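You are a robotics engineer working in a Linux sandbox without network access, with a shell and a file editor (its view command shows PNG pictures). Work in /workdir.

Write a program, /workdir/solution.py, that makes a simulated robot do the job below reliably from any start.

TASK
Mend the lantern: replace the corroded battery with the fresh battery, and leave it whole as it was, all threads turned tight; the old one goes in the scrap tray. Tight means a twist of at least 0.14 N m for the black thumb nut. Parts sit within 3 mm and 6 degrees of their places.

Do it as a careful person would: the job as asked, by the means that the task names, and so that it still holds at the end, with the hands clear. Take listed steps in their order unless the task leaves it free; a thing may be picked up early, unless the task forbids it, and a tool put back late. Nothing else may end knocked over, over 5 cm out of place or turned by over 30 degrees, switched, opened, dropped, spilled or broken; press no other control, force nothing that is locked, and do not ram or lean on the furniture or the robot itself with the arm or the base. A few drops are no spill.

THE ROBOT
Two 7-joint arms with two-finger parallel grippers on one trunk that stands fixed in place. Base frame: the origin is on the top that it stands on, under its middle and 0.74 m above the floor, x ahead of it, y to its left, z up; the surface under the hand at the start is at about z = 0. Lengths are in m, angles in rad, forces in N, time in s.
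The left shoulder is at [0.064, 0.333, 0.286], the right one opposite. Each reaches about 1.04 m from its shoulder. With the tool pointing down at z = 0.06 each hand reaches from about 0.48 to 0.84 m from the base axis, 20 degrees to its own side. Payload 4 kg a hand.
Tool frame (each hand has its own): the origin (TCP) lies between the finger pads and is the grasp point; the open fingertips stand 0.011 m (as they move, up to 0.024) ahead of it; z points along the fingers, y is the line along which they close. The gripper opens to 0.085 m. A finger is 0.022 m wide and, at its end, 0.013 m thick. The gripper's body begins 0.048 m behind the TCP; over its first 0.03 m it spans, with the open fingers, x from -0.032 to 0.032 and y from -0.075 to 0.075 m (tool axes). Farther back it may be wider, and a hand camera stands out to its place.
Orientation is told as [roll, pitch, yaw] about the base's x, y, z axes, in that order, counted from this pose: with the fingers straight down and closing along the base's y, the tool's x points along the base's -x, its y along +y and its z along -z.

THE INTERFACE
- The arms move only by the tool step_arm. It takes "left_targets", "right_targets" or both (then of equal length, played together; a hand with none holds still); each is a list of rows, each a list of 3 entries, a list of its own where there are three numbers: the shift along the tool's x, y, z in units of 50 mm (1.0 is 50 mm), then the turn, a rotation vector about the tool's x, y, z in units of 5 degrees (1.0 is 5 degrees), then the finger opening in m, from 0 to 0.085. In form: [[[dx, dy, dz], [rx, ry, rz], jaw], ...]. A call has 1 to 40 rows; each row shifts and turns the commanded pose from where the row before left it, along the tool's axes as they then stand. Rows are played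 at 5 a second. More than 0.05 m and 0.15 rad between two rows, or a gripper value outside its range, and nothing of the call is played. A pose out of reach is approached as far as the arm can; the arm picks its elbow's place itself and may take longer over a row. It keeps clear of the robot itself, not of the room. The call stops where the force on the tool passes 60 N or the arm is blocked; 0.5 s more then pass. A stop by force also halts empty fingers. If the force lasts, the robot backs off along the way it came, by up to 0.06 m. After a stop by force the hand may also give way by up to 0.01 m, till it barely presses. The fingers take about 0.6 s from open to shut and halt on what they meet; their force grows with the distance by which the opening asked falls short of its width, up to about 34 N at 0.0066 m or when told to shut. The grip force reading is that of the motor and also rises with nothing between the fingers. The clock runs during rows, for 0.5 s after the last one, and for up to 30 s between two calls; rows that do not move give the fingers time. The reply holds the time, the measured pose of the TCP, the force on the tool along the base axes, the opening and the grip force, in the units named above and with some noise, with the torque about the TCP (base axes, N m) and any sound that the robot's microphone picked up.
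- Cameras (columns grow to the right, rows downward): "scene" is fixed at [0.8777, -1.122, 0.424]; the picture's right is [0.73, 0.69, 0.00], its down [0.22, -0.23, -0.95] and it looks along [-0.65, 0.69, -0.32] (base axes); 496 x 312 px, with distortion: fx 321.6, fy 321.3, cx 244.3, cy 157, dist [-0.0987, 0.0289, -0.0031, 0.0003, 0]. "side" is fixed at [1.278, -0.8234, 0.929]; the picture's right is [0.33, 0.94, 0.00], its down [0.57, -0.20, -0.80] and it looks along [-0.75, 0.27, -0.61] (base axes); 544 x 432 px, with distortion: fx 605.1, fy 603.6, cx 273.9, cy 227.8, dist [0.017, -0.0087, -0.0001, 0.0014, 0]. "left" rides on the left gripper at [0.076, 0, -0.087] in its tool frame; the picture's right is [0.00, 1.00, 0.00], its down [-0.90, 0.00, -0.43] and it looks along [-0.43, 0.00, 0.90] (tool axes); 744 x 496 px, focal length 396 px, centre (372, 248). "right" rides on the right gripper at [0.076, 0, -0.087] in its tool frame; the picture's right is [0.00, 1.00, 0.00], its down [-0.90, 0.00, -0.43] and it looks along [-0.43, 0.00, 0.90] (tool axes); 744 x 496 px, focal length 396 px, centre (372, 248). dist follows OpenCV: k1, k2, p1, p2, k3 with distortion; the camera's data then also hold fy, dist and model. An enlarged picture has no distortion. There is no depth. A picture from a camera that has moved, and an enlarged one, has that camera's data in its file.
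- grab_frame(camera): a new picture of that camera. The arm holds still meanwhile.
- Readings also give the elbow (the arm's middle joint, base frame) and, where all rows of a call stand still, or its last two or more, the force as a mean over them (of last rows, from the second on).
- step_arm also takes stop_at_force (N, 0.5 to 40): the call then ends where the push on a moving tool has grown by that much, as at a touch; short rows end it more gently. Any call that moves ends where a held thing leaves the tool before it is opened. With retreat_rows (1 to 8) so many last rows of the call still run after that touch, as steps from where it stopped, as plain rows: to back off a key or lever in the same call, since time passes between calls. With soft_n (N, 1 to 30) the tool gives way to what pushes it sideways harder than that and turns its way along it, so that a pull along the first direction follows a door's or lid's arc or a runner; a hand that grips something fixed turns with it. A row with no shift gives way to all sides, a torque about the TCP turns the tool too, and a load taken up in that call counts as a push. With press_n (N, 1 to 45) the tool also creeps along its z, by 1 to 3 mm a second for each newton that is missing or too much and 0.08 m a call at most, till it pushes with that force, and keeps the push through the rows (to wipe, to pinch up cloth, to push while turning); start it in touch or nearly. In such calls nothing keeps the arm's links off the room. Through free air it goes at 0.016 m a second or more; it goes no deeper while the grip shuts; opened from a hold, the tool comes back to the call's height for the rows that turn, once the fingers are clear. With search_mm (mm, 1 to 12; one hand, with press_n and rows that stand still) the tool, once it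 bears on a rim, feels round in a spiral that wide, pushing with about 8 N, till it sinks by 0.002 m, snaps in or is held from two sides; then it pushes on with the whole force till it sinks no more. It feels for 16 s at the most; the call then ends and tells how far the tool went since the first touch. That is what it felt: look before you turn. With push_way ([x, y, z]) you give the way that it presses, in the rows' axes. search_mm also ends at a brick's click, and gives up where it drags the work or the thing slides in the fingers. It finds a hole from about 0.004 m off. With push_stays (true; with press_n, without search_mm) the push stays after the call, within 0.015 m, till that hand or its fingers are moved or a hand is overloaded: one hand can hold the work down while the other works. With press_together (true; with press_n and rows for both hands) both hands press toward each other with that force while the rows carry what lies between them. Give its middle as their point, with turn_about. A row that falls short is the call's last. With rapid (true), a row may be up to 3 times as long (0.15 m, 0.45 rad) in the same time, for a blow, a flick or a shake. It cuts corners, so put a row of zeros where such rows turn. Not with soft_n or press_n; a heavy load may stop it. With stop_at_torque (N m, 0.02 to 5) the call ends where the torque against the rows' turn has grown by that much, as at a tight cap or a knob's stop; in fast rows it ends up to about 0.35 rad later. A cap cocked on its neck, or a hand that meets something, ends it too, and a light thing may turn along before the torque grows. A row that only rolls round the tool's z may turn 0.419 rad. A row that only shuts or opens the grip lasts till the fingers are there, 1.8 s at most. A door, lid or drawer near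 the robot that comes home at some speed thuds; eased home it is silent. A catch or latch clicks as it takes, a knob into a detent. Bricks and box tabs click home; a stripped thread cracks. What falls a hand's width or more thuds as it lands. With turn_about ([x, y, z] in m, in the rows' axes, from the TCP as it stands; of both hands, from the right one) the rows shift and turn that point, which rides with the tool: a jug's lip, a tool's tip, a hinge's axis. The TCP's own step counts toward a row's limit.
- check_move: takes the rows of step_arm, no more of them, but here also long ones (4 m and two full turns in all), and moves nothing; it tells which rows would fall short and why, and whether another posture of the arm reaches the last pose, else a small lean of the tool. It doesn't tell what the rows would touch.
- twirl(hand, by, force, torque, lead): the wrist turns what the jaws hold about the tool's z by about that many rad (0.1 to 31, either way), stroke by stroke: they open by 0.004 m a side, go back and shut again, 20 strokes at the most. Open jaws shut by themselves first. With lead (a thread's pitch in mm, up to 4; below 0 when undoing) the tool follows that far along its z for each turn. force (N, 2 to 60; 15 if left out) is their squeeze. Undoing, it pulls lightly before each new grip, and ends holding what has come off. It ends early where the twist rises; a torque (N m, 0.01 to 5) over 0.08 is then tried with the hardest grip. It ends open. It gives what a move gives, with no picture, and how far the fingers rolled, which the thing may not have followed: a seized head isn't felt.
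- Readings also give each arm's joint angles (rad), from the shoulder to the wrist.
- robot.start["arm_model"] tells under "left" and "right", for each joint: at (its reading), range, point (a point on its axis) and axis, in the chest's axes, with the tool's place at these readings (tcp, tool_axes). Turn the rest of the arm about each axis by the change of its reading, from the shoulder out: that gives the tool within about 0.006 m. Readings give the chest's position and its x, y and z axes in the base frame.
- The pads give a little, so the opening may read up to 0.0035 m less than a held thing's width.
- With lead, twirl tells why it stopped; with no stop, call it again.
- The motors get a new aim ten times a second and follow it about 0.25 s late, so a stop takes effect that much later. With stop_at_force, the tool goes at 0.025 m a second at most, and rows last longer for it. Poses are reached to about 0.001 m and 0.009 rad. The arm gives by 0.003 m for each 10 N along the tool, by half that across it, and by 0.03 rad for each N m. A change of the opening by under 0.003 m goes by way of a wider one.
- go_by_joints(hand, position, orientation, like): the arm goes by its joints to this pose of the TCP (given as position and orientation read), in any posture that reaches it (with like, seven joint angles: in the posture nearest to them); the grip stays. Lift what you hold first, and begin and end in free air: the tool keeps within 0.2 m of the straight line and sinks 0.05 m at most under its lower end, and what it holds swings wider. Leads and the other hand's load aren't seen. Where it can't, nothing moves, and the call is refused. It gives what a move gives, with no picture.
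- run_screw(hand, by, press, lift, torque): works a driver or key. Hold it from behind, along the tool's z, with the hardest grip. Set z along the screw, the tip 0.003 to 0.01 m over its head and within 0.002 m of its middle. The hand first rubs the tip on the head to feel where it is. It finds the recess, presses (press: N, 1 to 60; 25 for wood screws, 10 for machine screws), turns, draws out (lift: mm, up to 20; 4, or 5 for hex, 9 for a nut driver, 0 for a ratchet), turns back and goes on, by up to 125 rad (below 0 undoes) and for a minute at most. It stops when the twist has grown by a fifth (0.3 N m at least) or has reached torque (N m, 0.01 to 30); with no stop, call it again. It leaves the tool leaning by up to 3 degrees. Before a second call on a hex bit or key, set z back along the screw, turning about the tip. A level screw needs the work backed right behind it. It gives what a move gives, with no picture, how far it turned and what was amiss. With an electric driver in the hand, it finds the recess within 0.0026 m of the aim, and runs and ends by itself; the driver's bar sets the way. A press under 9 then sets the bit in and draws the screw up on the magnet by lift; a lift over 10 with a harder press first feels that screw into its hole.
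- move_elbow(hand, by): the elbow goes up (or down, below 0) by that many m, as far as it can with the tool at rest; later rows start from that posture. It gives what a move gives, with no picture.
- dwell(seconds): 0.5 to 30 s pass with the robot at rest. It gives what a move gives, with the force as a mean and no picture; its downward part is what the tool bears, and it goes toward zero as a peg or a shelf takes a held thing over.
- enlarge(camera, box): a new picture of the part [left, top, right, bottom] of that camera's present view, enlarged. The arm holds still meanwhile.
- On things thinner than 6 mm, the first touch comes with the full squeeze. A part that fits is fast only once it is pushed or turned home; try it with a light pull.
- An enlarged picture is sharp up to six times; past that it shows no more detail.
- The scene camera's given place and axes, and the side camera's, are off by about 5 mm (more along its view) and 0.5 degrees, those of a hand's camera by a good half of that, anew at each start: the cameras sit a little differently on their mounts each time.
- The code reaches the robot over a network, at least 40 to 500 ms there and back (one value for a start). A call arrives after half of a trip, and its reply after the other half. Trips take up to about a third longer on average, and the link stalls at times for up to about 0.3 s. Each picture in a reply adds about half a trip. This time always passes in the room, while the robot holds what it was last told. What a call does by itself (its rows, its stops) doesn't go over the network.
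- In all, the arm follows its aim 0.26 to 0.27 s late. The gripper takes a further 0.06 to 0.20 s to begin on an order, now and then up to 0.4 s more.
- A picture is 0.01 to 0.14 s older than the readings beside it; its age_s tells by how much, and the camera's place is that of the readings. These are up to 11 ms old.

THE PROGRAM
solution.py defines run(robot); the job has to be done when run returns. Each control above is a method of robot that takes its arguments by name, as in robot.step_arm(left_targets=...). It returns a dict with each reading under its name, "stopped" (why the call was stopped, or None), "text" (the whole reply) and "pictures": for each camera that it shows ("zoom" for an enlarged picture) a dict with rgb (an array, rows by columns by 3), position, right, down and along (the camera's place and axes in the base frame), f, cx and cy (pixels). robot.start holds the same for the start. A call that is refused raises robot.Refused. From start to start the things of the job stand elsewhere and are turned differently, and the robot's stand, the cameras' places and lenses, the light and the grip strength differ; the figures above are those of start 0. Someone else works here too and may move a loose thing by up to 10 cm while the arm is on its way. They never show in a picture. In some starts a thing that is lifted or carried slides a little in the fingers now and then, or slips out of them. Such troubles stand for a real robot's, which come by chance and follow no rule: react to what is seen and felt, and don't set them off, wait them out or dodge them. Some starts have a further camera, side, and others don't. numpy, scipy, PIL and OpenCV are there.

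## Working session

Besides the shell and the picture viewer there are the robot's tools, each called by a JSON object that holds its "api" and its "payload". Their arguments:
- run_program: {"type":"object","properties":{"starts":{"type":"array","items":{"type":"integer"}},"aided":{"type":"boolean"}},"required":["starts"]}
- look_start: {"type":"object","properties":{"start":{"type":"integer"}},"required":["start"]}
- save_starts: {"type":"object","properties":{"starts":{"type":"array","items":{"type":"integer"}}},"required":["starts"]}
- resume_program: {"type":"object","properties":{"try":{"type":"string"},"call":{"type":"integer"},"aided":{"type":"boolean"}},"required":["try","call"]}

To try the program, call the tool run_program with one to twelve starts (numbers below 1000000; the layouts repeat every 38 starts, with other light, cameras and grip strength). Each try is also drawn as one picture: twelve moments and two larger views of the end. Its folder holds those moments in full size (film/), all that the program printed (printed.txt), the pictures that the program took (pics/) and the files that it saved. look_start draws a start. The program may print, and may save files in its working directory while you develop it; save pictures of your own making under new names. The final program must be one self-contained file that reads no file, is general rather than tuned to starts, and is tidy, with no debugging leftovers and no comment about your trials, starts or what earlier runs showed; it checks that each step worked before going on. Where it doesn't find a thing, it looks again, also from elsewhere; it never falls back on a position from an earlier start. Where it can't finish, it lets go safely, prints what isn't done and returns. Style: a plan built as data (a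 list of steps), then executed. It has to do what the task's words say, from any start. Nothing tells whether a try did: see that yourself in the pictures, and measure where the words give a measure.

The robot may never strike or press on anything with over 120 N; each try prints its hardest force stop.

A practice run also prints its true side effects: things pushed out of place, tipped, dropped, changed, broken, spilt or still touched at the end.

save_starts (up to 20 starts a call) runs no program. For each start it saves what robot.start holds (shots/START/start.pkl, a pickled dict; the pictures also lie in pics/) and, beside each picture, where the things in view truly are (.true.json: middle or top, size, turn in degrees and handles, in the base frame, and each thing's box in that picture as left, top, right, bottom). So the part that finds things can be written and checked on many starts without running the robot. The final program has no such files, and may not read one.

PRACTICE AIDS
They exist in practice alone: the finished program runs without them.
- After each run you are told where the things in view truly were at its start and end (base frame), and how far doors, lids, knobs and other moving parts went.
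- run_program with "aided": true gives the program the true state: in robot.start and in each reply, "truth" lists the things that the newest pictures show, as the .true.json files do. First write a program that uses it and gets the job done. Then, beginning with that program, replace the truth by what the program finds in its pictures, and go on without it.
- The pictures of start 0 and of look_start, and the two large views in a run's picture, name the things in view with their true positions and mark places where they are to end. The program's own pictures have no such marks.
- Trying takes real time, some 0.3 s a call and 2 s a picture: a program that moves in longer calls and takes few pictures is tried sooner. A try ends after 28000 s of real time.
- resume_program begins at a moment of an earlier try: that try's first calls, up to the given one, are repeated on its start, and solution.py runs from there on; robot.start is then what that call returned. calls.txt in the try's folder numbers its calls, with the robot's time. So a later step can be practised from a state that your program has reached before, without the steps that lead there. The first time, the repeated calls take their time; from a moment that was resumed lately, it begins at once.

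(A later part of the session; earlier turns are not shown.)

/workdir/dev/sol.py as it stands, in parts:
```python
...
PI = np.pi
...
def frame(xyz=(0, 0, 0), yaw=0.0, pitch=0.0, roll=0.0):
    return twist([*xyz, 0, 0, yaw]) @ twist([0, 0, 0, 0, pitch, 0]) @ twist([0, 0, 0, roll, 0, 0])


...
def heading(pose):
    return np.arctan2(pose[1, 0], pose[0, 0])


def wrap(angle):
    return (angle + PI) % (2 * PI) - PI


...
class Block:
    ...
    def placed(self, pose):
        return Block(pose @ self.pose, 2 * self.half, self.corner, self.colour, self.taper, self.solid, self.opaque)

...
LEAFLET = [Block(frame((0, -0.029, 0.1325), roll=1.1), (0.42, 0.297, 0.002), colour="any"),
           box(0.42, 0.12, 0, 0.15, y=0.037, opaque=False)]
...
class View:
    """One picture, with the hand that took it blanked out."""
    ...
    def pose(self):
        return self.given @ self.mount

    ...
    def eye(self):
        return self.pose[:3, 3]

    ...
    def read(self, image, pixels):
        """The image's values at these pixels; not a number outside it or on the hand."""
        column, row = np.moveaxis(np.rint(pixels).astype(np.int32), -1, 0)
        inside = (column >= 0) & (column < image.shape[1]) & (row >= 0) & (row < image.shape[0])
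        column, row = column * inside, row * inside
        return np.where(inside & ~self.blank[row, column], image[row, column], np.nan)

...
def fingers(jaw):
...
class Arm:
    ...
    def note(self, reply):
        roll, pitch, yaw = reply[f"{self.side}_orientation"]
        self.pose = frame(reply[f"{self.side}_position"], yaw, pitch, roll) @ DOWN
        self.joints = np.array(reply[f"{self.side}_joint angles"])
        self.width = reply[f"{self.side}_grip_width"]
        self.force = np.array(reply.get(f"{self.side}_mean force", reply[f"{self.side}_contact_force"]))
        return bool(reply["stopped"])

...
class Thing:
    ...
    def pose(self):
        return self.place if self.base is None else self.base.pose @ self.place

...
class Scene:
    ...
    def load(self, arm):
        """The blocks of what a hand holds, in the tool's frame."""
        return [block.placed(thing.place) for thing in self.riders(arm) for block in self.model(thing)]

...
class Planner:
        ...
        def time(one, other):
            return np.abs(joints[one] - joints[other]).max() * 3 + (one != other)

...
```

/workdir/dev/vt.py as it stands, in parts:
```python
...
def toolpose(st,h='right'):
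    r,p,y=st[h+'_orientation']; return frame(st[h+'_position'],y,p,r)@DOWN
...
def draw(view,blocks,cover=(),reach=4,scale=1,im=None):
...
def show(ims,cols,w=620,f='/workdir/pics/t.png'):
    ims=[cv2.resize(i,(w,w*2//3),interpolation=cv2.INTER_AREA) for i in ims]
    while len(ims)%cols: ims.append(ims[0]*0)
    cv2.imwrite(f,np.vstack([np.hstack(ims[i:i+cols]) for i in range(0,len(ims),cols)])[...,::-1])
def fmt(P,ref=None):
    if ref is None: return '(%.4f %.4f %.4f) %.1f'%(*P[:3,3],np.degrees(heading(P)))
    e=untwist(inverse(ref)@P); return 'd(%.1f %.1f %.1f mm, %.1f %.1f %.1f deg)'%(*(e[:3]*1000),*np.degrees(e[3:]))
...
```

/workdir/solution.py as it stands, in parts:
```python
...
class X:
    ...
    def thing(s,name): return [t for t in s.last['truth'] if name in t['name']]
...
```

```bash
cd /workdir && cat dev/xlib.py | head -80; cat dev/fake.py; cat dev/vt.py; cat dev/geo.py; ls runs/020*/ runs/020*/pics | head -40
```

```text
import numpy as np, cv2, time, pickle, json
from scipy.spatial.transform import Rotation as Rot
R0=np.diag([-1.,1,-1])
def Rz(a): return Rot.from_euler('z',a).as_matrix()
def down(yaw): return Rz(yaw)@R0
def rotm(v): return Rot.from_rotvec(v).as_matrix()
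class Kin:
    def __init__(s,m,chest):
        s.q0=np.array(m['at']); s.pt=np.array(m['point'])+chest; s.ax=np.array(m['axis']); s.ax/=np.linalg.norm(s.ax,axis=1)[:,None]
        s.tcp=np.array(m['tcp'])+chest; s.R=np.array(m['tool_axes']).T; s.lim=np.array(m['range'])
    def fk(s,q):
        R=np.eye(3);t=np.zeros(3);P=[];A=[]
        for i in range(7):
            P.append(R@s.pt[i]+t);A.append(R@s.ax[i])
            Ri=rotm(s.ax[i]*(q[i]-s.q0[i])); t=t+R@(s.pt[i]-Ri@s.pt[i]); R=R@Ri
        return R@s.tcp+t,R@s.R,np.array(P),np.array(A)
    def ik(s,p,R,q):
        q=np.array(q,float)
        for it in range(60):
            pp,RR,P,A=s.fk(q)
            e=np.r_[p-pp,Rot.from_matrix(R@RR.T).as_rotvec()]
            if np.abs(e).max()<1e-5: break
            J=np.vstack([np.cross(A,pp-P).T,A.T]); J[:,2]=0
            d=J.T@np.linalg.solve(J@J.T+1e-6*np.eye(6),e); q+=d*min(1,0.4/np.abs(d).max())
        return q
class Rec:
    def __init__(s,r): s._r=r; s.start=r.start; s.Refused=r.Refused
    def __getattr__(s,n):
        def f(**k):
            t0=time.time(); r=getattr(s._r,n)(**k)
            open('log.jsonl','a').write(json.dumps(dict(call=n,args=k,real=time.time()-t0,reply={a:b for a,b in r.items() if a!='pictures'}),default=lambda o:np.asarray(o).tolist())+'\n')
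            return r
        return f
def still(jaw,n=1): return [[[0,0,0],[0,0,0],jaw]]*n
def up(d,jaw): return [[[0,0,-d/0.05],[0,0,0],jaw]]
def roll(a,dz,jaw):
    n=int(np.ceil(abs(a)/0.41))
    return [[[0,0,-dz/n/0.05],[0,0,-np.degrees(a/n)/5],jaw]]*n
class X:
    def __init__(s,robot,model=None):
        s.r=Rec(robot); s.last=dict(robot.start)
        if 'right_position' not in s.last: s.last.update(robot.dwell(seconds=0.5))
        s.jaw={h:min(s.last[h+'_grip_width'],0.085) for h in('left','right')}
        s.cmd={h:s.pose(h) for h in s.jaw}
        m=robot.start.get('arm_model') or pickle.load(open('/workdir/shots/0/start.pkl','rb'))['arm_model']
        s.kin={h:Kin(m[h],np.array(s.last['chest position'])) for h in s.jaw}
    def upd(s,r):
        s.last.update({k:v for k,v in r.items()}); return r
    def pose(s,h):
        return np.array(s.last[h+'_position']),Rot.from_euler('xyz',s.last[h+'_orientation']).as_matrix()@R0
    def q(s,h): return np.array(s.last[h+'_joint angles'])
    def sync(s,h): s.cmd[h]=s.pose(h)
    def rows(s,p,R,p1,R1,jaw,step=0.04,ang=0.14,rv=None):
        if rv is None: rv=Rot.from_matrix(R.T@R1).as_rotvec()
        n=max(1,int(np.ceil(np.linalg.norm(p1-p)/step)),int(np.ceil(np.linalg.norm(rv)/ang)))
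        out=[];d=(p1-p)/n;dR=Rot.from_rotvec(rv/n).as_matrix()
        for i in range(n):
            out.append([(R.T@d/0.05).tolist(),(np.degrees(rv/n)/5).tolist(),float(jaw)]);R=R@dR
        return out
    def play(s,h,rows,tag='',**k):
        for i in range(0,len(rows),40):
            r=s.upd(s.r.step_arm(**{h+'_targets':rows[i:i+40]},**k))
            if r['stopped']: break
        p,R=s.cmd[h]; p=p.copy()
        for d,w,j in rows:
            p+=R@np.array(d)*0.05; R=R@Rot.from_rotvec(np.radians(np.array(w)*5.)).as_matrix()
        s.cmd[h]=(p,R); s.jaw[h]=rows[-1][2]
        if r['stopped'] or 'press_n' in k or 'soft_n' in k or 'out of reach' in r['text']: s.sync(h)
        s.show(h,r,'e',np.round((np.array(r[h+'_position'])-p)*1000,1),tag); return r
    def move(s,h,p1=None,yaw=None,R1=None,jaw=None,step=0.04,rv=None,hold=0,dz=None,z=None,tag='',**k):
        p,R=s.cmd[h]
        if jaw is not None: s.jaw[h]=jaw
        if p1 is None: p1=p.copy()
        p1=np.array(p1,float)
        if dz is not None: p1[2]+=dz
        if z is not None: p1[2]=z
        if R1 is None: R1=R if yaw is None else down(yaw)
        return s.play(h,s.rows(p,R,p1,R1,s.jaw[h],step,rv=rv)+still(s.jaw[h],hold),tag,**k)
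    def fine(s,h,p1,R1,tol=0.0005,n=4):
        p1=np.array(p1,float)
"""Kinematic stand-in for the robot: tests the planner alone, with true places instead of pictures."""
import sys,time,pickle,os,traceback
os.environ['OMP_NUM_THREADS']='1'; os.environ['OPENBLAS_NUM_THREADS']='1'
sys.path.insert(0,'/workdir/dev')
import sol,geo
from sol import *
cv2.setNumThreads(1)
NAMES={'lantern':'red lantern body','tray':'scrap tray','leaflet':'leaflet','fresh battery':'fresh battery'}
WORLD=pickle.load(open('/workdir/dev/world.pkl','rb')) if os.path.exists('/workdir/dev/world.pkl') else {}
class Fake:
    class Refused(Exception): pass
    def __init__(s,n): s.start=geo.load(n); s.t=0; s.pics=0; s.log=[]
    def grab_frame(s,camera): s.pics+=1; s.t+=1.4; return dict(pictures={camera:s.start['pictures'][camera]})
def line(a,goal,step=0.02,**o):
    d=apart(a.pose,goal)[0]; a.robot.t+=0.9+(d/0.025 if 'stop_at_force' in o else d/step/5)
    q=a.chain.solve(goal)
    if q is None:
        print('   line: no IK',np.round(goal[:3,3],3),round(a.chain.span(goal),3)); return True
    a.pose,a.joints=goal,q; return False
def swing(a,pose,q):
    a.robot.t+=1+3*np.abs(q-a.joints).max(); a.pose,a.joints=pose,q; a.robot.log.append((a.side,q))
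def grip(a,j):
    a.width=j+0.009 if j<a.jaw and j>0.004 and round(j+0.009,4) in(0.047,0.0215,0.0135,0.016,0.024,0.058) else j; a.jaw=j; a.robot.t+=1
Arm.line,Arm.swing,Arm.grip=line,swing,grip
_view=Scene.view
def view(s,arm,picture=None):
    v=_view(s,arm)
    if not hasattr(arm,'v0'): arm.v0=1
    v.given=arm.pose@arm.lens
    v2=View(dict(rgb=v.rgb,right=v.given[:3,0],down=v.given[:3,1],along=v.given[:3,2],position=v.given[:3,3],f=396,cx=372,cy=248),np.eye(4),[b.placed(arm.pose) for b in fingers(arm.width)],v.arms)
    arm.view=v2; return v2
Scene.view=view
class M: pass
def search(s,thing,views,middle,reach):
    P=s.truth.get(thing.name)
    if P is None: return None
    m=M(); m.pose=P; m.worth=views[0].shows(carry(P,thing.blocks[0].grid(0.03))).mean()
    s.vis.setdefault(thing.name,[]).append(round(m.worth,1))
    return m if m.worth>0.5 else None
Scene.search=search
Scene.sight=lambda s,t,v:True
Scene.sight_held=lambda s,t:True
_ft=Scene.find_table
def ft(s,views):
    if s.table is None:
        if s.n in WORLD: s.table=WORLD[s.n]['table']
        else: _ft(s,views)
Scene.find_table=ft
Job.check_grip=lambda *a:None
Job.calibrate=lambda j:None
def fc(j):
    j.look_at(j.lantern,j.planner.worker)
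Job.find_contacts=fc
def lower(j,thing,goal,mouth,nudges): thing.base.go(goal@inverse(thing.place),stop_at_force=3); j.robot.t+=5
Job.lower=lower
def unscrew(j,nut,arm): j.robot.t+=90; arm.go(arm.chain.upright(arm.pose[:3,3],SWEEP))
Job.unscrew=unscrew
def screw_on(j,nut,arm,goal): j.robot.t+=90; arm.go(goal@inverse(nut.place))
Job.screw_on=screw_on
def tighten(j,name):
    nut,arm=j.things[name],j.planner.worker
    j.reach_for(nut,arm,inverse(nut.pose)@arm.chain.upright(nut.pose[:3,3]+0.0295*UP,1.0)); arm.go(hover(arm.pose,j.lantern)); j.robot.t+=10
Job.tighten=tighten
_put=Job.put
def put(j,thing,base,place):
    arm=thing.base; _put(j,thing,base,place)
    if base is None: j.notes.append('%s>%s(%.2f,%.2f)'%(thing.name[:3],arm.side[0],*thing.pose[:2,3])); j.parked.append([b.placed(thing.pose) for b in thing.blocks])
Job.put=put
def one(n,upto=99,shift=None,verbose=False):
    r=Fake(n); j=Job(r); T=geo.truth(n); s=j.scene; s.n=n; s.vis={}; j.notes=[]; j.parked=[]
    s.truth={k:frame((*T[v]['centre'][:2],0),np.radians(T[v]['yaw'])) for k,v in NAMES.items() if v in T}
    if 'leaflet' in s.truth: s.truth['leaflet']=s.truth['leaflet']
    if n in WORLD: s.truth.update({k:v for k,v in WORLD[n].items() if k!='table'})
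    t0=time.time(); ok=True
    for words,step,*a in PLAN[:upto]:
        step=getattr(Job,step.__name__); t1=time.time()
        if shift is not None and 'fresh' in words: s.things['fresh battery'].place=shifted(s.things['fresh battery'].place,shift)
        for k in range(3):
            try: step(j,*a); break
            except Trouble as e: print('  ',n,words,':',e); j.recover()
        else: ok=False; break
        if 'room' in words: j.notes.append('W=%s d%.2f r%.2f'%(j.planner.worker.side[0],apart(j.origin,j.lantern.pose)[0],j.planner.worker.chain.radius(j.lantern.pose[:3,3]))); j.parked.append([b.placed(j.lantern.pose) for b in LANTERN])
        if verbose: print(words,'t=%.0f cpu %.1f'%(r.t,time.time()-t1))
    print(n,'OK' if ok else 'FAIL','t=%.0f pics %d cpu %.0f'%(r.t,r.pics,time.time()-t0),len(j.overviews)-4,' '.join(j.notes),s.vis if upto<3 else '',flush=True)
    return j
def plot(j,res=0.0033,W=480,H=300):
    s=j.scene; im=np.full((H,W,3),40,np.uint8); Ti=inverse(s.table)
    def px(p): q=carry(Ti,p); return np.rint(np.stack([W/2+q[...,0]/res,H/2-20-q[...,1]/res],-1)).astype(np.int32)
    def poly(b,c,fill=True):
        h=cv2.convexHull(px(b.grid(0.01)))
        cv2.fillConvexPoly(im,h,c) if fill else cv2.polylines(im,[h],True,c,1)
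    poly(TABLE[0].placed(s.table),(170,170,170))
    for a in s.arms:
        for r in(0.25,0.65): cv2.circle(im,tuple(px(a.chain.shoulder).tolist()),int(r/res),(120,120,120),1)
        poly(a.chain.column()[0],(255,255,255)); poly(a.solids(a.home)[3],(90,90,90),False)
    for b in POST[:2]: poly(b,(0,0,0))
    for k,c in(('leaflet',(200,230,230)),('tray',(255,80,0)),('fresh battery',(30,30,30)),('lantern',(0,0,220))):
        if k in s.truth:
            for b in s.things[k].blocks[:2]: poly(b.placed(s.truth[k]),c)
    for P in j.parked: poly(max(P,key=lambda b:b.half[0]*b.half[1]),(0,120,0) if len(P)<8 else (0,0,255),False)
    cv2.putText(im,'%d %s'%(s.n,j.notes[0] if j.notes else ''),(3,H-8),0,0.5,(0,255,255),1)
    return im
def work(a):
    import signal
    def h(*a): raise TimeoutError
    signal.signal(signal.SIGALRM,h); signal.alarm(120)
    try: return plot(one(*a))
    except Exception: print(a,'CRASH',[(f.name,f.lineno) for f in traceback.extract_tb(sys.exc_info()[2])][2:10],repr(sys.exc_info()[1]),flush=True); return np.zeros((300,480,3),np.uint8)
def many(ns,upto=99,shift=None):
    from multiprocessing import Pool
    with Pool(2) as p: ims=p.map(work,[(n,upto,shift) for n in ns],1)
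    while len(ims)%4: ims.append(ims[0]*0)
    cv2.imwrite('/workdir/pics/t.png',np.vstack([np.hstack(ims[i:i+4]) for i in range(0,len(ims),4)]))
if __name__=='__main__':
    if len(sys.argv)>3: one(eval(sys.argv[1])[0],int(sys.argv[2]),verbose=True)
    else: many(eval(sys.argv[1]),int(sys.argv[2]) if len(sys.argv)>2 else 99)
import sys; sys.path.insert(0,'/workdir/dev')
from sol import *
import pickle
def snap(run,tag):
    d=pickle.load(open(f'/workdir/runs/{run:03d}_start0/snap_{tag}.pkl','rb')); return d
def toolpose(st,h='right'):
    r,p,y=st[h+'_orientation']; return frame(st[h+'_position'],y,p,r)@DOWN
def mkview(d,mount=np.eye(4)):
    st=d['state']; T=toolpose(st,d['cam'])
    return View(d['pic'],mount,[b.placed(T) for b in fingers(st[d['cam']+'_grip_width'])])
def tp(d,name,k=0):
    t=[t for t in d['state']['truth'] if name in t['name']][k]
    return frame((*t['centre'][:2],t['foot_top_z'][0]),np.radians(t['yaw']))
def at(blocks,xyz): return [b.placed(frame(xyz)) for b in blocks]
def draw(view,blocks,cover=(),reach=4,scale=1,im=None):
    if im is None:
        im=view.rgb.copy(); im[view.blank]=im[view.blank]//2+np.array([0,40,60],np.uint8)
        im=cv2.resize(im,None,fx=scale,fy=scale,interpolation=cv2.INTER_CUBIC)
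    for b in blocks:
        if not b.colour: continue
        p,off,pull=edges(view,b,list(blocks)+list(cover),reach)
        for u,o in zip(view.project(p),off):
            c=(255,0,255) if not np.isfinite(o) else (0,255,0) if abs(o)<1.5 else (255,255,0)
            cv2.circle(im,tuple(np.rint((u+0.5)*scale-0.5).astype(int).tolist()),1 if scale==1 else 2,c,-1)
    return im
def show(ims,cols,w=620,f='/workdir/pics/t.png'):
    ims=[cv2.resize(i,(w,w*2//3),interpolation=cv2.INTER_AREA) for i in ims]
    while len(ims)%cols: ims.append(ims[0]*0)
    cv2.imwrite(f,np.vstack([np.hstack(ims[i:i+cols]) for i in range(0,len(ims),cols)])[...,::-1])
def fmt(P,ref=None):
    if ref is None: return '(%.4f %.4f %.4f) %.1f'%(*P[:3,3],np.degrees(heading(P)))
    e=untwist(inverse(ref)@P); return 'd(%.1f %.1f %.1f mm, %.1f %.1f %.1f deg)'%(*(e[:3]*1000),*np.degrees(e[3:]))
def sizes(view_list,blocks,cover=()):
    """mean outward offset (mm) per block and per side"""
    for i,b in enumerate(blocks):
        if not b.colour: continue
        R=[]
        for v in view_list:
            p,off,pull=edges(v,b,list(blocks)+list(cover),5)
            l=b.local(p); pl=pull@b.pose[:3,:3]
            for a,o,g in zip(l,off,pl):
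                if np.isfinite(o): R.append((*a,o/np.linalg.norm(g[:2])*1000,*(g[:2]/np.linalg.norm(g[:2]))))
        R=np.array(R)
        if not len(R): continue
        out=[]
        for nm,sel in(('+x',R[:,4]>0.95),('-x',R[:,4]<-0.95),('+y',R[:,5]>0.95),('-y',R[:,5]<-0.95),('diag',np.abs(R[:,4:]).max(1)<0.9)):
            for zz,s2 in(('T',R[:,2]>=0),('B',R[:,2]<0)):
                s=sel&s2
                if s.sum()>1: out.append('%s%s %.2f(%d)'%(nm,zz,np.median(R[s,3]),s.sum()))
        print('   block',i,b.colour,' '.join(out))
CLOSED=LANTERN+at(DECK,(0,0,0.068))+at(HOOD,(0,0,0.137))+at(NUT,(STUD,0,0.152))+at(NUT,(-STUD,0,0.152))
import numpy as np, cv2, pickle, json, glob
def project(pic,P):
    d=np.asarray(P,float)-pic['position']
    z=d@pic['along']; zz=np.maximum(z,1e-3)
    x=d@pic['right']/zz; y=d@pic['down']/zz
    ok=z>0.02
    if 'dist' in pic:
        k1,k2,p1,p2,k3=pic['dist']; r2=x*x+y*y; ok&=r2<1.6
        k=1+r2*(k1+r2*(k2+r2*k3))
        x,y=x*k+2*p1*x*y+p2*(r2+2*x*x),y*k+p1*(r2+2*y*y)+2*p2*x*y
    u=pic['f']*x+pic['cx']; v=pic.get('fy',pic['f'])*y+pic['cy']
    return np.stack([np.where(ok,u,-1e4),np.where(ok,v,-1e4)],-1)
def load(s): return pickle.load(open(f'/workdir/shots/{s}/start.pkl','rb'))
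def truth(s):
    T={}
    for f in sorted(glob.glob(f'/workdir/shots/{s}/pics/*.true.json')):
        for t in json.load(open(f))['things']: T[t['name']]=t
    return T
def ortho(pic,z=0,ext=1.3,res=0.005):
    g=np.arange(ext,-ext,-res); X,Y=np.meshgrid(g,g,indexing='ij')
    uv=project(pic,np.stack([X,Y,np.full_like(X,z)],-1)).astype(np.float32)
    return cv2.remap(pic['rgb'],uv[...,0],uv[...,1],cv2.INTER_LINEAR)
runs/020_start0/:
calls.txt
film
film.png
log.jsonl
pics
printed.txt
res.txt
s_back.png
s_loose0.10.png
s_loose0.15.png
s_loose0.20.png
s_loose0.25.png
s_loose0.30.png
s_press0.20.png
s_press0.25.png
s_press0.30.png
s_press0.35.png
s_tight0.06.png
s_tight0.10.png
s_tight0.15.png
s_tight0.20.png
s_tight0.25.png
s_tight0.30.png
s_twirl.png
snap_back.pkl
snap_loose0.10.pkl
snap_loose0.15.pkl
snap_loose0.20.pkl
snap_loose0.25.pkl
snap_loose0.30.pkl
snap_press0.20.pkl
snap_press0.25.pkl
snap_press0.30.pkl
snap_press0.35.pkl
snap_tight0.06.pkl
snap_tight0.10.pkl
snap_tight0.15.pkl
snap_tight0.20.pkl
snap_tight0.25.pkl
```

```bash
cd /workdir && cat shots/0/pics/000_side.true.json | head -c 2500; ls shots/0 shots/0/pics; nproc; free -g
```

```text
{"time_s": 0.0, "things": [{"name": "red lantern body", "centre": [0.278, -0.412, 0.08], "size": [0.156, 0.1, 0.159], "yaw": -118.0, "tilt": 0, "foot_top_z": [0.0, 0.159], "box": [261, 226, 334, 281]}, {"name": "fresh battery", "centre": [0.553, -0.535, 0.024], "size": [0.105, 0.047, 0.047], "yaw": 24.0, "tilt": 0, "foot_top_z": [0.0, 0.047], "box": [263, 329, 318, 386]}, {"name": "white lamp deck", "centre": [0.278, -0.412, 0.101], "size": [0.156, 0.1, 0.066], "yaw": -118.0, "tilt": 0, "foot_top_z": [0.068, 0.134], "box": [260, 226, 334, 259]}, {"name": "clear lantern globe", "centre": [0.278, -0.412, 0.107], "size": [0.058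, 0.058, 0.07], "yaw": -118.0, "tilt": 0, "foot_top_z": [0.072, 0.142], "box": [285, 228, 311, 247]}, {"name": "red lantern hood", "centre": [0.278, -0.412, 0.159], "size": [0.156, 0.1, 0.044], "yaw": -118.0, "tilt": 0, "foot_top_z": [0.137, 0.181], "box": [260, 196, 336, 232]}, {"name": "black thumb nut", "centre": [0.308, -0.356, 0.161], "size": [0.022, 0.022, 0.018], "yaw": -118.0, "tilt": 0, "foot_top_z": [0.152, 0.17], "box": [323, 205, 334, 216]}, {"name": "black thumb nut", "centre": [0.248, -0.468, 0.161], "size": [0.022, 0.022, 0.018], "yaw": -118.0, "tilt": 0, "foot_top_z": [0.152, 0.17], "box": [265, 200, 275, 211]}, {"name": "scrap", "top": [0.467, -0.662, 0.004], "size": [0.164, 0.124], "yaw": -46.0}, {"name": "leaflet", "centre": [0.443, -0.074, 0.133], "size": [0.42, 0.193, 0.265], "yaw": -29.0, "tilt": 0, "foot_top_z": [0.0, 0.265], "box": [417, 132, 535, 352]}, {"name": "scrap tray", "centre": [0.467, -0.662, 0.016], "size": [0.17, 0.13, 0.032], "yaw": -46.0, "tilt": 0, "foot_top_z": [0.0, 0.032], "box": [164, 303, 261, 390]}]}shots/0:
pics
start.pkl

shots/0/pics:
000_left.json
000_left.png
000_left.true.json
000_right.json
000_right.png
000_right.true.json
000_scene.json
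000_scene.png
000_scene.true.json
000_side.json
000_side.png
000_side.true.json
2
               total        used        free      shared  buff/cache   available
Mem:               3           0           3           0           0           3
Swap:              0           0           0
```

```bash
cd /workdir && cat > dev/tail.py <<'EOF'


# ================================================================ development harness
import json, os, pickle, sys, time, traceback
cv2.setNumThreads(1)
_LOG = open("log.txt", "a", buffering=1)
_JS = open("log.jsonl", "a", buffering=1)
_TRUE = {"lantern": "red lantern body", "tray": "scrap tray", "leaflet": "leaflet", "fresh battery": "fresh battery",
         "corroded battery": "corroded battery", "bar": "yellow hold-down bar", "deck": "white lamp deck",
         "globe": "clear lantern globe", "hood": "red lantern hood", "first nut": "black thumb nut", "second nut": "black thumb nut"}
_S = dict(n=0, t=0.0, truth=[], pic=0, match=None, cpu=time.process_time())


def _log(*a):
    print(*a, file=_LOG)


def _where():
    return ">".join(f.name for f in traceback.extract_stack()[:-2] if f.filename == __file__ and not f.name.startswith("_")
                    and f.name not in ("run", "play", "line", "f", "<module>"))[-70:]


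class _Rec:
    def __init__(s, r):
        s._r, s.start, s.Refused = r, r.start, r.Refused
        _S["truth"] = r.start.get("truth", [])

    def __getattr__(s, n):
        def f(**k):
            t0, cpu = time.time(), time.process_time() - _S["cpu"]
            _S["n"] += 1
            try:
                r = getattr(s._r, n)(**k)
            except s.Refused as e:
                _log("%4d REFUSED %s %s %s" % (_S["n"], n, _where(), str(e)[:200]))
                raise
            finally:
                _S["cpu"] = time.process_time()
            _S["t"] = r.get("time", _S["t"])
            if r.get("pictures") and "truth" in r:
                _S["truth"] = r["truth"]
            side = k.get("hand") or k.get("camera") or ("left" if "left_targets" in k else "right")
            text = "%4d t%.0f %s %s %s" % (_S["n"], _S["t"], n[:5], side[0], _where())
            if n == "grab_frame":
                _S["pic"] += 1
                text += " pic%d" % _S["pic"]
            else:
                text += " (%.4f %.4f %.4f) y%.2f w%.4f F(%.1f %.1f %.1f)" % (
                    *r[side + "_position"], r[side + "_orientation"][2], r[side + "_grip_width"],
                    *r.get(side + "_mean force", r[side + "_contact_force"]))
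                if r.get("stopped"):
                    text += " STOP " + str(r["stopped"])[:110]
                extra = [l for l in r["text"].splitlines() if not l.startswith(("left", "right", "time", "chest", "truth"))]
                if extra and not r.get("stopped"):
                    text += " | " + " ".join(extra)[:200]
            _log(text + (" cpu%.1f" % cpu if cpu > 1 else ""))
            _JS.write(json.dumps(dict(n=_S["n"], call=n, args=k, real=time.time() - t0, where=_where(),
                                      reply={a: b for a, b in r.items() if a != "pictures"}),
                                 default=lambda o: np.asarray(o).tolist()) + "\n")
            return r
        return f


def _error(thing, pose):
    ts = [t for t in _S["truth"] if t["name"] == _TRUE[thing.name] and "foot_top_z" in t]
    if not ts or pose is None:
        return "(%.4f %.4f %.4f) %.1f" % (*pose[:3, 3], np.degrees(heading(pose))) if pose is not None else "None"
    t = min(ts, key=lambda t: np.linalg.norm(t["centre"][:2] - pose[:2, 3]))
    off = (pose[:3, 3] - [*t["centre"][:2], t["foot_top_z"][0]]) * 1000
    turn = (np.degrees(heading(pose)) - t["yaw"] + 90) % 180 - 90
    flip = abs(wrap(heading(pose) - np.radians(t["yaw"]))) > PI / 2
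    return "ERR(%.1f %.1f %.1f) %.1f%s tilt %s/%.1f" % (*off, 0 if thing.round else turn, "F" * int(flip), t["tilt"],
                                                         np.degrees(np.arccos(min(pose[2, 2], 1))))


def _stats(m):
    return "None" if m is None else "%s %d/%d doubt %.1f" % ("good" if m.good else "BAD", m.hits, m.shown, m.doubt[:2].max() * 1000)


def _patch(cls, name, after):
    old = getattr(cls, name)

    def _new(*a, **k):
        r = old(*a, **k)
        after(r, *a, **k)
        return r
    setattr(cls, name, _new)


_patch(Match, "__init__", lambda r, m, *a, **k: _S.update(match=m))
_patch(Scene, "sight", lambda r, s, t, *a, **k: _log("       sight", t.name, r, _stats(_S["match"]), _error(t, t.pose)))
_patch(Scene, "sight_held", lambda r, s, t, *a, **k: _log("       held", t.name, r, _stats(_S["match"]), _error(t, t.pose),
       "in hand", np.round(t.place[:3, 3] * 1000, 1) if t.held else ""))
_patch(Scene, "search", lambda r, s, t, *a, **k: _log("       search", t.name, _stats(r), _error(t, r.pose) if r else ""))


class _Pickler(pickle.Pickler):
    def persistent_id(s, o):
        if isinstance(o, _Rec):
            return "robot"
        for name in ("LANTERN", "HOOD", "DECK", "GLOBE", "NUT", "BAR", "FRESH", "CORRODED", "TRAY", "LEAFLET", "FLOOR", "UNEXPLORED"):
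            if o is globals().get(name):
                return name
        if isinstance(o, type) and globals().get(o.__name__) is o:
            return o.__name__
        if isinstance(o, np.ndarray) and o.dtype == np.uint8 and o.ndim == 3:
            return ("rgb", o.shape)


def _load(path, robot):
    class U(pickle.Unpickler):
        def persistent_load(s, name):
            return robot if name == "robot" else np.zeros(name[1], np.uint8) if isinstance(name, tuple) else globals()[name]
    return U(open(path, "rb")).load()


def _traced(index, words, step):
    def _step(job, *a):
        _log("==== %d %s (call %d)" % (index, words, _S["n"]))
        if not os.path.exists("ck%02d.pkl" % index):
            _Pickler(open("ck%02d.pkl" % index, "wb")).dump(job)
        try:
            step(job, *a)
        except Trouble as e:
            _log("!!!! TROUBLE", e, [(f.name, f.lineno) for f in traceback.extract_tb(sys.exc_info()[2])][1:])
            raise
        finally:
            _S["job"] = job
    return _step


_run = run


def run(robot):
    global PLAN, Job
    t0, robot = time.time(), _Rec(robot)
    PLAN = [(words, _traced(i, words, step), *a) for i, (words, step, *a) in enumerate(PLAN)][_FROM:_UPTO]
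    if _CK:
        job = _load("/workdir/runs/%s/ck%02d.pkl" % (_CK, _FROM), robot)
        reply = robot.dwell(seconds=0.5)
        for arm in job.scene.arms:
            arm.note(reply)
        real, Job = Job, lambda _: job
    try:
        _run(robot)
    except Exception:
        _log(traceback.format_exc())
        print(traceback.format_exc()[-900:])
    if "job" in _S:
        if _CK:
            Job = real
        _Pickler(open("ckend.pkl", "wb")).dump(_S["job"])
    print("sim %.0f real %.0f cpu %.0f calls %d pics %d" % (_S["t"], time.time() - t0, time.process_time(), _S["n"], _S["pic"]))
EOF
cat > build.sh <<'EOF'
#!/bin/sh
# build.sh            -> dev/sol.py only
# build.sh dev [upto] [from] [run folder]  -> solution.py with the harness
# build.sh final      -> clean solution.py
cd /workdir
cat src/*.py > dev/sol.py
if [ "$1" = dev ]; then
  cat dev/sol.py dev/tail.py > solution.py
  echo "_UPTO, _FROM, _CK = ${2:-99}, ${3:-0}, '${4:-}'" >> solution.py
fi
if [ "$1" = final ]; then cp dev/sol.py solution.py; fi
EOF
./build.sh dev 2 && python -c "import ast;ast.parse(open('solution.py').read())"
```

```text
(no output)
```

{"api": "run_program", "payload": {"starts": [0,11,30], "aided": true}}

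```text
start 0: the program ran to its end; ended at 208 s after 54 calls; force stops 0; side effects: none; picture: runs/021_start0/film.png
truly, at the start (base frame, m): red lantern body middle [0.278, -0.412, 0.08], turned -118.0 degrees; fresh battery middle [0.553, -0.535, 0.024], turned 24.0 degrees; white lamp deck middle [0.278, -0.412, 0.101], turned -118.0 degrees; clear lantern globe middle [0.278, -0.412, 0.107], turned -118.0 degrees; red lantern hood middle [0.278, -0.412, 0.159], turned -118.0 degrees; black thumb nut middle [0.308, -0.356, 0.161], turned -118.0 degrees; black thumb nut middle [0.248, -0.468, 0.161], turned -118.0 degrees; scrap top [0.467, -0.662, 0.004], turned -46.0 degrees; leaflet middle [0.443, -0.074, 0.133], turned -29.0 degrees; scrap tray middle [0.467, -0.662, 0.016], turned -46.0 degrees
truly, at the end (base frame, m): red lantern body middle [0.278, -0.412, 0.08], turned -118.0 degrees; fresh battery middle [0.553, -0.535, 0.024], turned 24.0 degrees; white lamp deck middle [0.278, -0.412, 0.101], turned -118.0 degrees; clear lantern globe middle [0.278, -0.412, 0.107], turned -118.0 degrees; red lantern hood middle [0.278, -0.412, 0.159], turned -118.0 degrees; black thumb nut middle [0.308, -0.356, 0.161], turned -118.0 degrees; black thumb nut middle [0.248, -0.468, 0.161], turned -118.0 degrees; scrap top [0.467, -0.662, 0.004], turned -46.0 degrees; leaflet middle [0.443, -0.074, 0.133], turned -29.0 degrees
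find the things on it: the leaflet is not to be seen
find the things on it: the leaflet is not to be seen
The lantern is mended.
sim 208 real 271 cpu 113 calls 54 pics 17

start 11: the program ran to its end; ended at 523 s after 138 calls; force stops 0; side effects: none; picture: runs/021_start11/film.png
truly, at the start (base frame, m): red lantern body middle [0.175, -0.017, 0.08], turned -179.0 degrees; fresh battery middle [0.11, 0.167, 0.024], turned 86.0 degrees; white lamp deck middle [0.175, -0.017, 0.101], turned -179.0 degrees; clear lantern globe middle [0.175, -0.017, 0.107], turned -179.0 degrees; red lantern hood middle [0.175, -0.017, 0.159], turned -179.0 degrees; black thumb nut middle [0.239, -0.015, 0.161], turned -179.0 degrees; black thumb nut middle [0.112, -0.018, 0.161], turned -179.0 degrees; scrap top [0.234, 0.349, 0.004], turned 76.0 degrees; scrap tray middle [0.234, 0.349, 0.016], turned 76.0 degrees
truly, at the end (base frame, m): red lantern body middle [0.175, -0.017, 0.08], turned -179.0 degrees; fresh battery middle [0.11, 0.167, 0.024], turned 86.0 degrees; white lamp deck middle [0.175, -0.017, 0.101], turned -179.0 degrees; clear lantern globe middle [0.175, -0.017, 0.107], turned -179.0 degrees; red lantern hood middle [0.175, -0.017, 0.159], turned -179.0 degrees; black thumb nut middle [0.239, -0.015, 0.161], turned -179.0 degrees; black thumb nut middle [0.112, -0.018, 0.161], turned -179.0 degrees; scrap top [0.234, 0.349, 0.004], turned 76.0 degrees
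find the things on it: the leaflet is not to be seen
find the things on it: the leaflet is not to be seen
find the things on it: the leaflet is not to be seen
find the things on it: the leaflet is not to be seen
The lantern is mended.
sim 523 real 618 cpu 243 calls 138 pics 31

start 30: the program ran to its end; ended at 469 s after 123 calls; force stops 0; side effects: none; picture: runs/021_start30/film.png
truly, at the start (base frame, m): red lantern body middle [0.165, -0.246, 0.08], turned -44.0 degrees; fresh battery middle [0.374, -0.324, 0.024], turned -138.0 degrees; white lamp deck middle [0.165, -0.246, 0.101], turned -44.0 degrees; clear lantern globe middle [0.165, -0.246, 0.107], turned -44.0 degrees; red lantern hood middle [0.165, -0.246, 0.159], turned -44.0 degrees; black thumb nut middle [0.119, -0.202, 0.161], turned -44.0 degrees; black thumb nut middle [0.212, -0.291, 0.161], turned -44.0 degrees; scrap top [0.249, -0.482, 0.004], turned -84.0 degrees; leaflet middle [0.41, -0.073, 0.133], turned -44.0 degrees; scrap tray middle [0.249, -0.482, 0.016], turned -84.0 degrees
truly, at the end (base frame, m): red lantern body middle [0.165, -0.246, 0.08], turned -44.0 degrees; fresh battery middle [0.374, -0.324, 0.024], turned -138.0 degrees; white lamp deck middle [0.165, -0.246, 0.101], turned -44.0 degrees; clear lantern globe middle [0.165, -0.246, 0.107], turned -44.0 degrees; red lantern hood middle [0.165, -0.246, 0.159], turned -44.0 degrees; black thumb nut middle [0.119, -0.202, 0.161], turned -44.0 degrees; black thumb nut middle [0.212, -0.291, 0.161], turned -44.0 degrees; scrap top [0.249, -0.482, 0.004], turned -84.0 degrees
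find the things on it: the leaflet is not to be seen
find the things on it: the leaflet is not to be seen
find the things on it: the leaflet is not to be seen
find the things on it: the leaflet is not to be seen
The lantern is mended.
sim 469 real 582 cpu 242 calls 123 pics 31
```

```bash
cd /workdir; cut -c1-170 runs/021_start0/log.txt; ls runs/021_start0/pics | head -50
```

```text
==== 0 find the table (call 0)
   1 t0 grab_ l find_table>view pic1
   2 t0 grab_ r find_table>view pic2
   3 t0 grab_ s find_table pic3
   4 t0 grab_ s find_table pic4
==== 1 find the things on it (call 4)
   5 t15 go_by l survey>find>scan>travel>stow>move>swing (0.2337 0.2114 0.3994) y2.54 w0.0851 F(-0.7 0.1 1.3) cpu6.4
   6 t23 go_by r survey>find>scan>travel>move>swing (0.4745 -0.1542 0.4102) y-2.74 w0.0853 F(0.2 -0.2 0.5)
   7 t23 grab_ r survey>find>scan>view pic5
   8 t31 go_by r survey>find>scan>travel>move>swing (0.2341 -0.1506 0.4102) y1.94 w0.0853 F(0.6 -0.5 -0.3)
   9 t31 grab_ r survey>find>scan>view pic6
  10 t35 go_by r survey>find>scan>travel>move>swing (0.3048 -0.3792 0.4098) y1.44 w0.0853 F(-1.1 0.1 1.2)
  11 t38 go_by r survey>find>scan>travel>move>swing (0.1503 -0.5626 0.4100) y0.94 w0.0853 F(-0.4 0.4 0.5)
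  12 t38 grab_ r survey>find>scan>view pic7
  13 t44 go_by r survey>find>scan>travel>stow>move>swing (0.0485 -0.7098 0.3997) y1.54 w0.0853 F(0.8 0.0 0.3)
  14 t48 go_by l survey>find>scan>travel>move>swing (0.2345 0.1506 0.4099) y-2.94 w0.0851 F(-0.2 0.3 -0.3)
  15 t48 grab_ l survey>find>scan>view pic8
  16 t52 go_by l survey>find>scan>travel>stow>move>swing (0.2332 0.2116 0.4001) y2.54 w0.0851 F(0.1 -0.2 -0.6)
  17 t59 go_by r survey>find>scan>travel>move>swing (0.4740 -0.5049 0.4101) y0.74 w0.0853 F(0.3 -0.2 -0.4)
  18 t59 grab_ r survey>find>scan>view pic9
       search tray good 18/27 doubt 0.7 ERR(1.3 1.3 -0.0) -0.3 tilt 0/0.0
       search tray None 
       search tray good 40/48 doubt 0.4 ERR(-1.5 -2.0 -0.0) -0.0 tilt 0/0.0
       search tray None 
       search tray good 34/34 doubt 0.4 ERR(-1.2 -1.0 0.0) 0.0 tilt 0/0.0
       search lantern good 83/97 doubt 0.4 ERR(2.5 1.2 -0.0) -0.2F tilt 0/0.0
       search lantern None 
       search lantern good 143/146 doubt 0.3 ERR(-2.1 -1.6 -0.0) -0.1F tilt 0/0.0
       search lantern None 
       search lantern good 109/118 doubt 0.2 ERR(-1.2 -1.4 -0.0) -0.4F tilt 0/0.0
       search leaflet None 
       search leaflet None 
       search leaflet None 
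       search leaflet None 
       search leaflet None 
!!!! TROUBLE the leaflet is not to be seen [('survey', 1133), ('find', 1129)]
  19 t90 step_ l recover>grip (0.2333 0.2115 0.4000) y2.55 w0.0851 F(0.2 0.1 -0.0) cpu33.3
  20 t92 step_ r recover>grip (0.4739 -0.5051 0.4102) y0.74 w0.0853 F(0.2 0.1 -0.1)
==== 1 find the things on it (call 20)
  21 t100 go_by r survey>find>scan>travel>move>swing (0.3737 -0.0072 0.4098) y-2.35 w0.0853 F(-0.7 0.5 -0.5) cpu1.4
  22 t100 grab_ r survey>find>scan>view pic10
  23 t108 go_by r survey>find>scan>travel>move>swing (0.5099 -0.3300 0.4099) y-1.14 w0.0853 F(-0.3 -0.6 0.4) cpu1.0
  24 t108 grab_ r survey>find>scan>view pic11
  25 t112 go_by r survey>find>scan>travel>move>swing (0.2698 -0.3299 0.3999) y-1.64 w0.0853 F(0.4 0.0 -0.4) cpu1.4
  26 t115 go_by r survey>find>scan>travel>move>swing (0.1845 -0.1608 0.3997) y-0.88 w0.0853 F(-0.1 1.0 -0.2)
  27 t118 go_by r survey>find>scan>travel>move>swing (-0.0013 -0.1290 0.3997) y-0.11 w0.0853 F(0.4 -0.7 0.5)
  28 t122 go_by r survey>find>scan>travel>move>swing (-0.1377 -0.2598 0.3997) y0.66 w0.0853 F(0.2 0.3 0.1)
  29 t123 go_by r survey>find>scan>travel>move>swing (-0.1758 -0.2459 0.4098) y0.66 w0.0853 F(-0.5 0.1 0.5)
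  30 t123 grab_ r survey>find>scan>view pic12
  31 t125 go_by r survey>find>scan>travel>stow>move>swing (-0.1376 -0.2597 0.3999) y0.66 w0.0853 F(-0.8 -0.5 -0.2)
  32 t129 go_by r survey>find>scan>travel>stow>move>swing (0.0334 -0.1216 0.4001) y-0.69 w0.0853 F(-0.4 0.1 -0.7)
  33 t132 go_by r survey>find>scan>travel>stow>move>swing (0.2334 -0.2110 0.3999) y-2.04 w0.0853 F(-0.4 0.0 0.4)
  34 t136 go_by r survey>find>scan>travel>stow>move>swing (0.2441 -0.4307 0.3995) y2.90 w0.0853 F(0.1 0.2 -0.4)
  35 t140 go_by r survey>find>scan>travel>stow>move>swing (0.0531 -0.5398 0.4004) y1.54 w0.0853 F(0.3 0.4 -0.3)
  36 t142 go_by r survey>find>scan>travel>stow>move>swing (0.0487 -0.7102 0.3991) y1.54 w0.0853 F(-0.5 0.2 -0.4)
  37 t146 go_by l survey>find>scan>travel>move>swing (0.2343 0.1503 0.4097) y1.34 w0.0851 F(0.0 -0.3 0.0)
  38 t146 grab_ l survey>find>scan>view pic13
       search tray None 
       search tray good 32/33 doubt 0.6 (0.4655 -0.6607 -0.0000) -45.8
       search tray None 
       search tray None 
       search lantern None 
       search lantern good 152/167 doubt 0.2 ERR(-0.7 0.2 0.0) -0.1 tilt 0/0.0
       search lantern None 
       search lantern None 
       search leaflet None 
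       search leaflet None 
       search leaflet None 
       search leaflet None 
!!!! TROUBLE the leaflet is not to be seen [('survey', 1133), ('find', 1129)]
  39 t166 step_ l recover>grip (0.2343 0.1505 0.4098) y1.34 w0.0851 F(0.3 -0.1 0.2) cpu19.3
  40 t168 step_ r recover>grip (0.0488 -0.7098 0.3992) y1.54 w0.0853 F(-0.1 0.1 -0.1)
==== 1 find the things on it (call 40)
  41 t173 go_by l survey>find>scan>travel>stow>move>swing (0.2336 0.2114 0.4000) y2.54 w0.0851 F(0.9 0.7 0.5) cpu1.6
  42 t177 go_by r survey>find>scan>travel>move>swing (0.3198 -0.5072 0.4097) y1.54 w0.0853 F(-0.3 -0.2 0.8)
  43 t181 go_by r survey>find>scan>travel>move>swing (0.2905 -0.2325 0.4096) y1.54 w0.0853 F(0.2 -0.1 0.5)
  44 t181 grab_ r survey>find>scan>view pic14
  45 t186 go_by r survey>find>scan>travel>move>swing (0.3733 -0.6528 0.4097) y1.34 w0.0853 F(-0.6 -0.1 0.3) cpu1.1
  46 t186 grab_ r survey>find>scan>view pic15
  47 t192 go_by r survey>find>scan>travel>move>swing (0.4198 -0.1773 0.4193) y2.30 w0.0853 F(-0.3 -0.2 0.4) cpu1.5
  48 t196 go_by r survey>find>scan>travel>move>swing (0.0497 0.0001 0.4201) y-3.04 w0.0853 F(-0.6 -0.3 -0.3)
  49 t198 go_by r survey>find>scan>travel>move>swing (0.0467 0.1205 0.4099) y2.74 w0.0853 F(0.0 1.0 -0.2)
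  50 t198 grab_ r survey>find>scan>view pic16
  51 t202 go_by r survey>find>scan>travel>move>swing (0.0502 -0.0001 0.4200) y-3.04 w0.0853 F(0.1 0.2 0.0) cpu1.0
  52 t205 go_by r survey>find>scan>travel>move>swing (0.2623 -0.1223 0.4166) y2.19 w0.0853 F(-0.5 -0.4 0.3)
  53 t208 go_by r survey>find>scan>travel>move>swing (0.3099 -0.3293 0.4097) y1.14 w0.0853 F(-0.6 -0.2 -0.2)
  54 t208 grab_ r survey>find>scan>view pic17
       search tray None 
       search tray good 50/59 doubt 0.3 (0.4667 -0.6641 -0.0000) 133.5
       search tray None 
       search tray None 
       search lantern None 
       search lantern good 113/121 doubt 0.3 ERR(-0.9 -3.0 -0.0) -0.2 tilt 0/0.0
       search lantern None 
       search lantern good 83/83 doubt 0.2 ERR(-0.6 -1.4 -0.0) -0.1 tilt 0/0.0
       search leaflet good 36/55 doubt 0.6 ERR(1.4 1.2 0.0) 0.6 tilt 0/0.0
       search leaflet None 
       search leaflet None 
       search leaflet None 
       search fresh battery None 
       search fresh battery good 45/50 doubt 0.5 ERR(-1.1 -1.7 -0.0) 0.2 tilt 0/0.0
       search fresh battery None 
       search fresh battery good 40/47 doubt 0.4 ERR(-0.1 -2.1 -0.0) -0.2 tilt 0/0.0
000_left.json
000_left.png
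000_right.json
000_right.png
000_scene.json
000_scene.png
000_side.json
000_side.png
001_left.json
001_left.png
002_right.json
002_right.png
003_scene.json
003_scene.png
004_side.json
004_side.png
009_right.json
009_right.png
012_right.json
012_right.png
016_right.json
016_right.png
020_left.json
020_left.png
024_right.json
024_right.png
030_right.json
030_right.png
033_right.json
033_right.png
041_right.json
041_right.png
052_left.json
052_left.png
060_right.json
060_right.png
062_right.json
062_right.png
068_right.json
068_right.png
072_right.json
072_right.png
```

```bash
cd /workdir && cat > dev/rv.py <<'EOF'
"""Views from a run's folder."""
import sys,os
os.environ['OMP_NUM_THREADS']='1'; os.environ['OPENBLAS_NUM_THREADS']='1'
sys.path.insert(0,'/workdir/dev')
from vt import *
import json,glob,geo,time
from PIL import Image
def rundir(r,s): return '/workdir/runs/%03d_start%d'%(r,s)
def calls(d): return [json.loads(l) for l in open(d+'/log.jsonl')]
def pics(d):
    """list of (call record, picture dict, state) for each grab"""
    C=calls(d); F=sorted(f for f in glob.glob(d+'/pics/*.png') if not os.path.basename(f).startswith('000'))
    st=dict(geo.load(int(d.split('start')[1])%38)); out=[]; k=0
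    for c in C:
        st.update(c['reply'])
        if c['call']=='grab_frame':
            p=json.load(open(F[k][:-3]+'json')); p={a:(np.array(b) if isinstance(b,list) else b) for a,b in p.items()}
            p['rgb']=np.array(Image.open(F[k]).convert('RGB')); k+=1
            out.append((c,p,dict(st)))
    return out
def view(x,mount=np.eye(4)):
    c,p,st=x; cam=c['args']['camera']
    if cam not in('left','right'): return View(p)
    return View(p,mount,[b.placed(toolpose(st,cam)) for b in fingers(st[cam+'_grip_width'])])
def true(x,name,k=0):
    t=[t for t in x[2]['truth'] if name in t['name'] and 'foot_top_z' in t]
    if len(t)<=k: return None
    t=t[k]; return frame((*t['centre'][:2],t['foot_top_z'][0]),np.radians(t['yaw']))
def anytrue(P,name):
    return next((true(x,name) for x in P if true(x,name) is not None),None)
EOF
cat runs/021_start0/pics/009_right.json; cd dev; cat > t1.py <<'EOF'
from rv import *
ims=[]
for s,idx in((0,(4,5,7,9,10,13)),(11,(4,5,6,7,8,9))):
    P=pics(rundir(21,s)); L=anytrue(P,'leaflet'); print(fmt(L))
    for i in idx:
        v=view(P[i]); ims.append(draw(v,[b.placed(L) for b in LEAFLET],reach=8))
show(ims,3)
EOF
python t1.py
```

```text
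{"position": [0.5442, -0.1248, 0.4967], "right": [0.3902, -0.9207, 0.0033], "down": [-0.8309, -0.3506, 0.4322], "along": [-0.3967, -0.1714, -0.9018], "f": 395.9, "cx": 372.0, "cy": 248.0, "age_s": 0.101}(0.4430 -0.0740 0.0000) -29.0
(-0.2050 -0.0360 0.0000) 97.0
```

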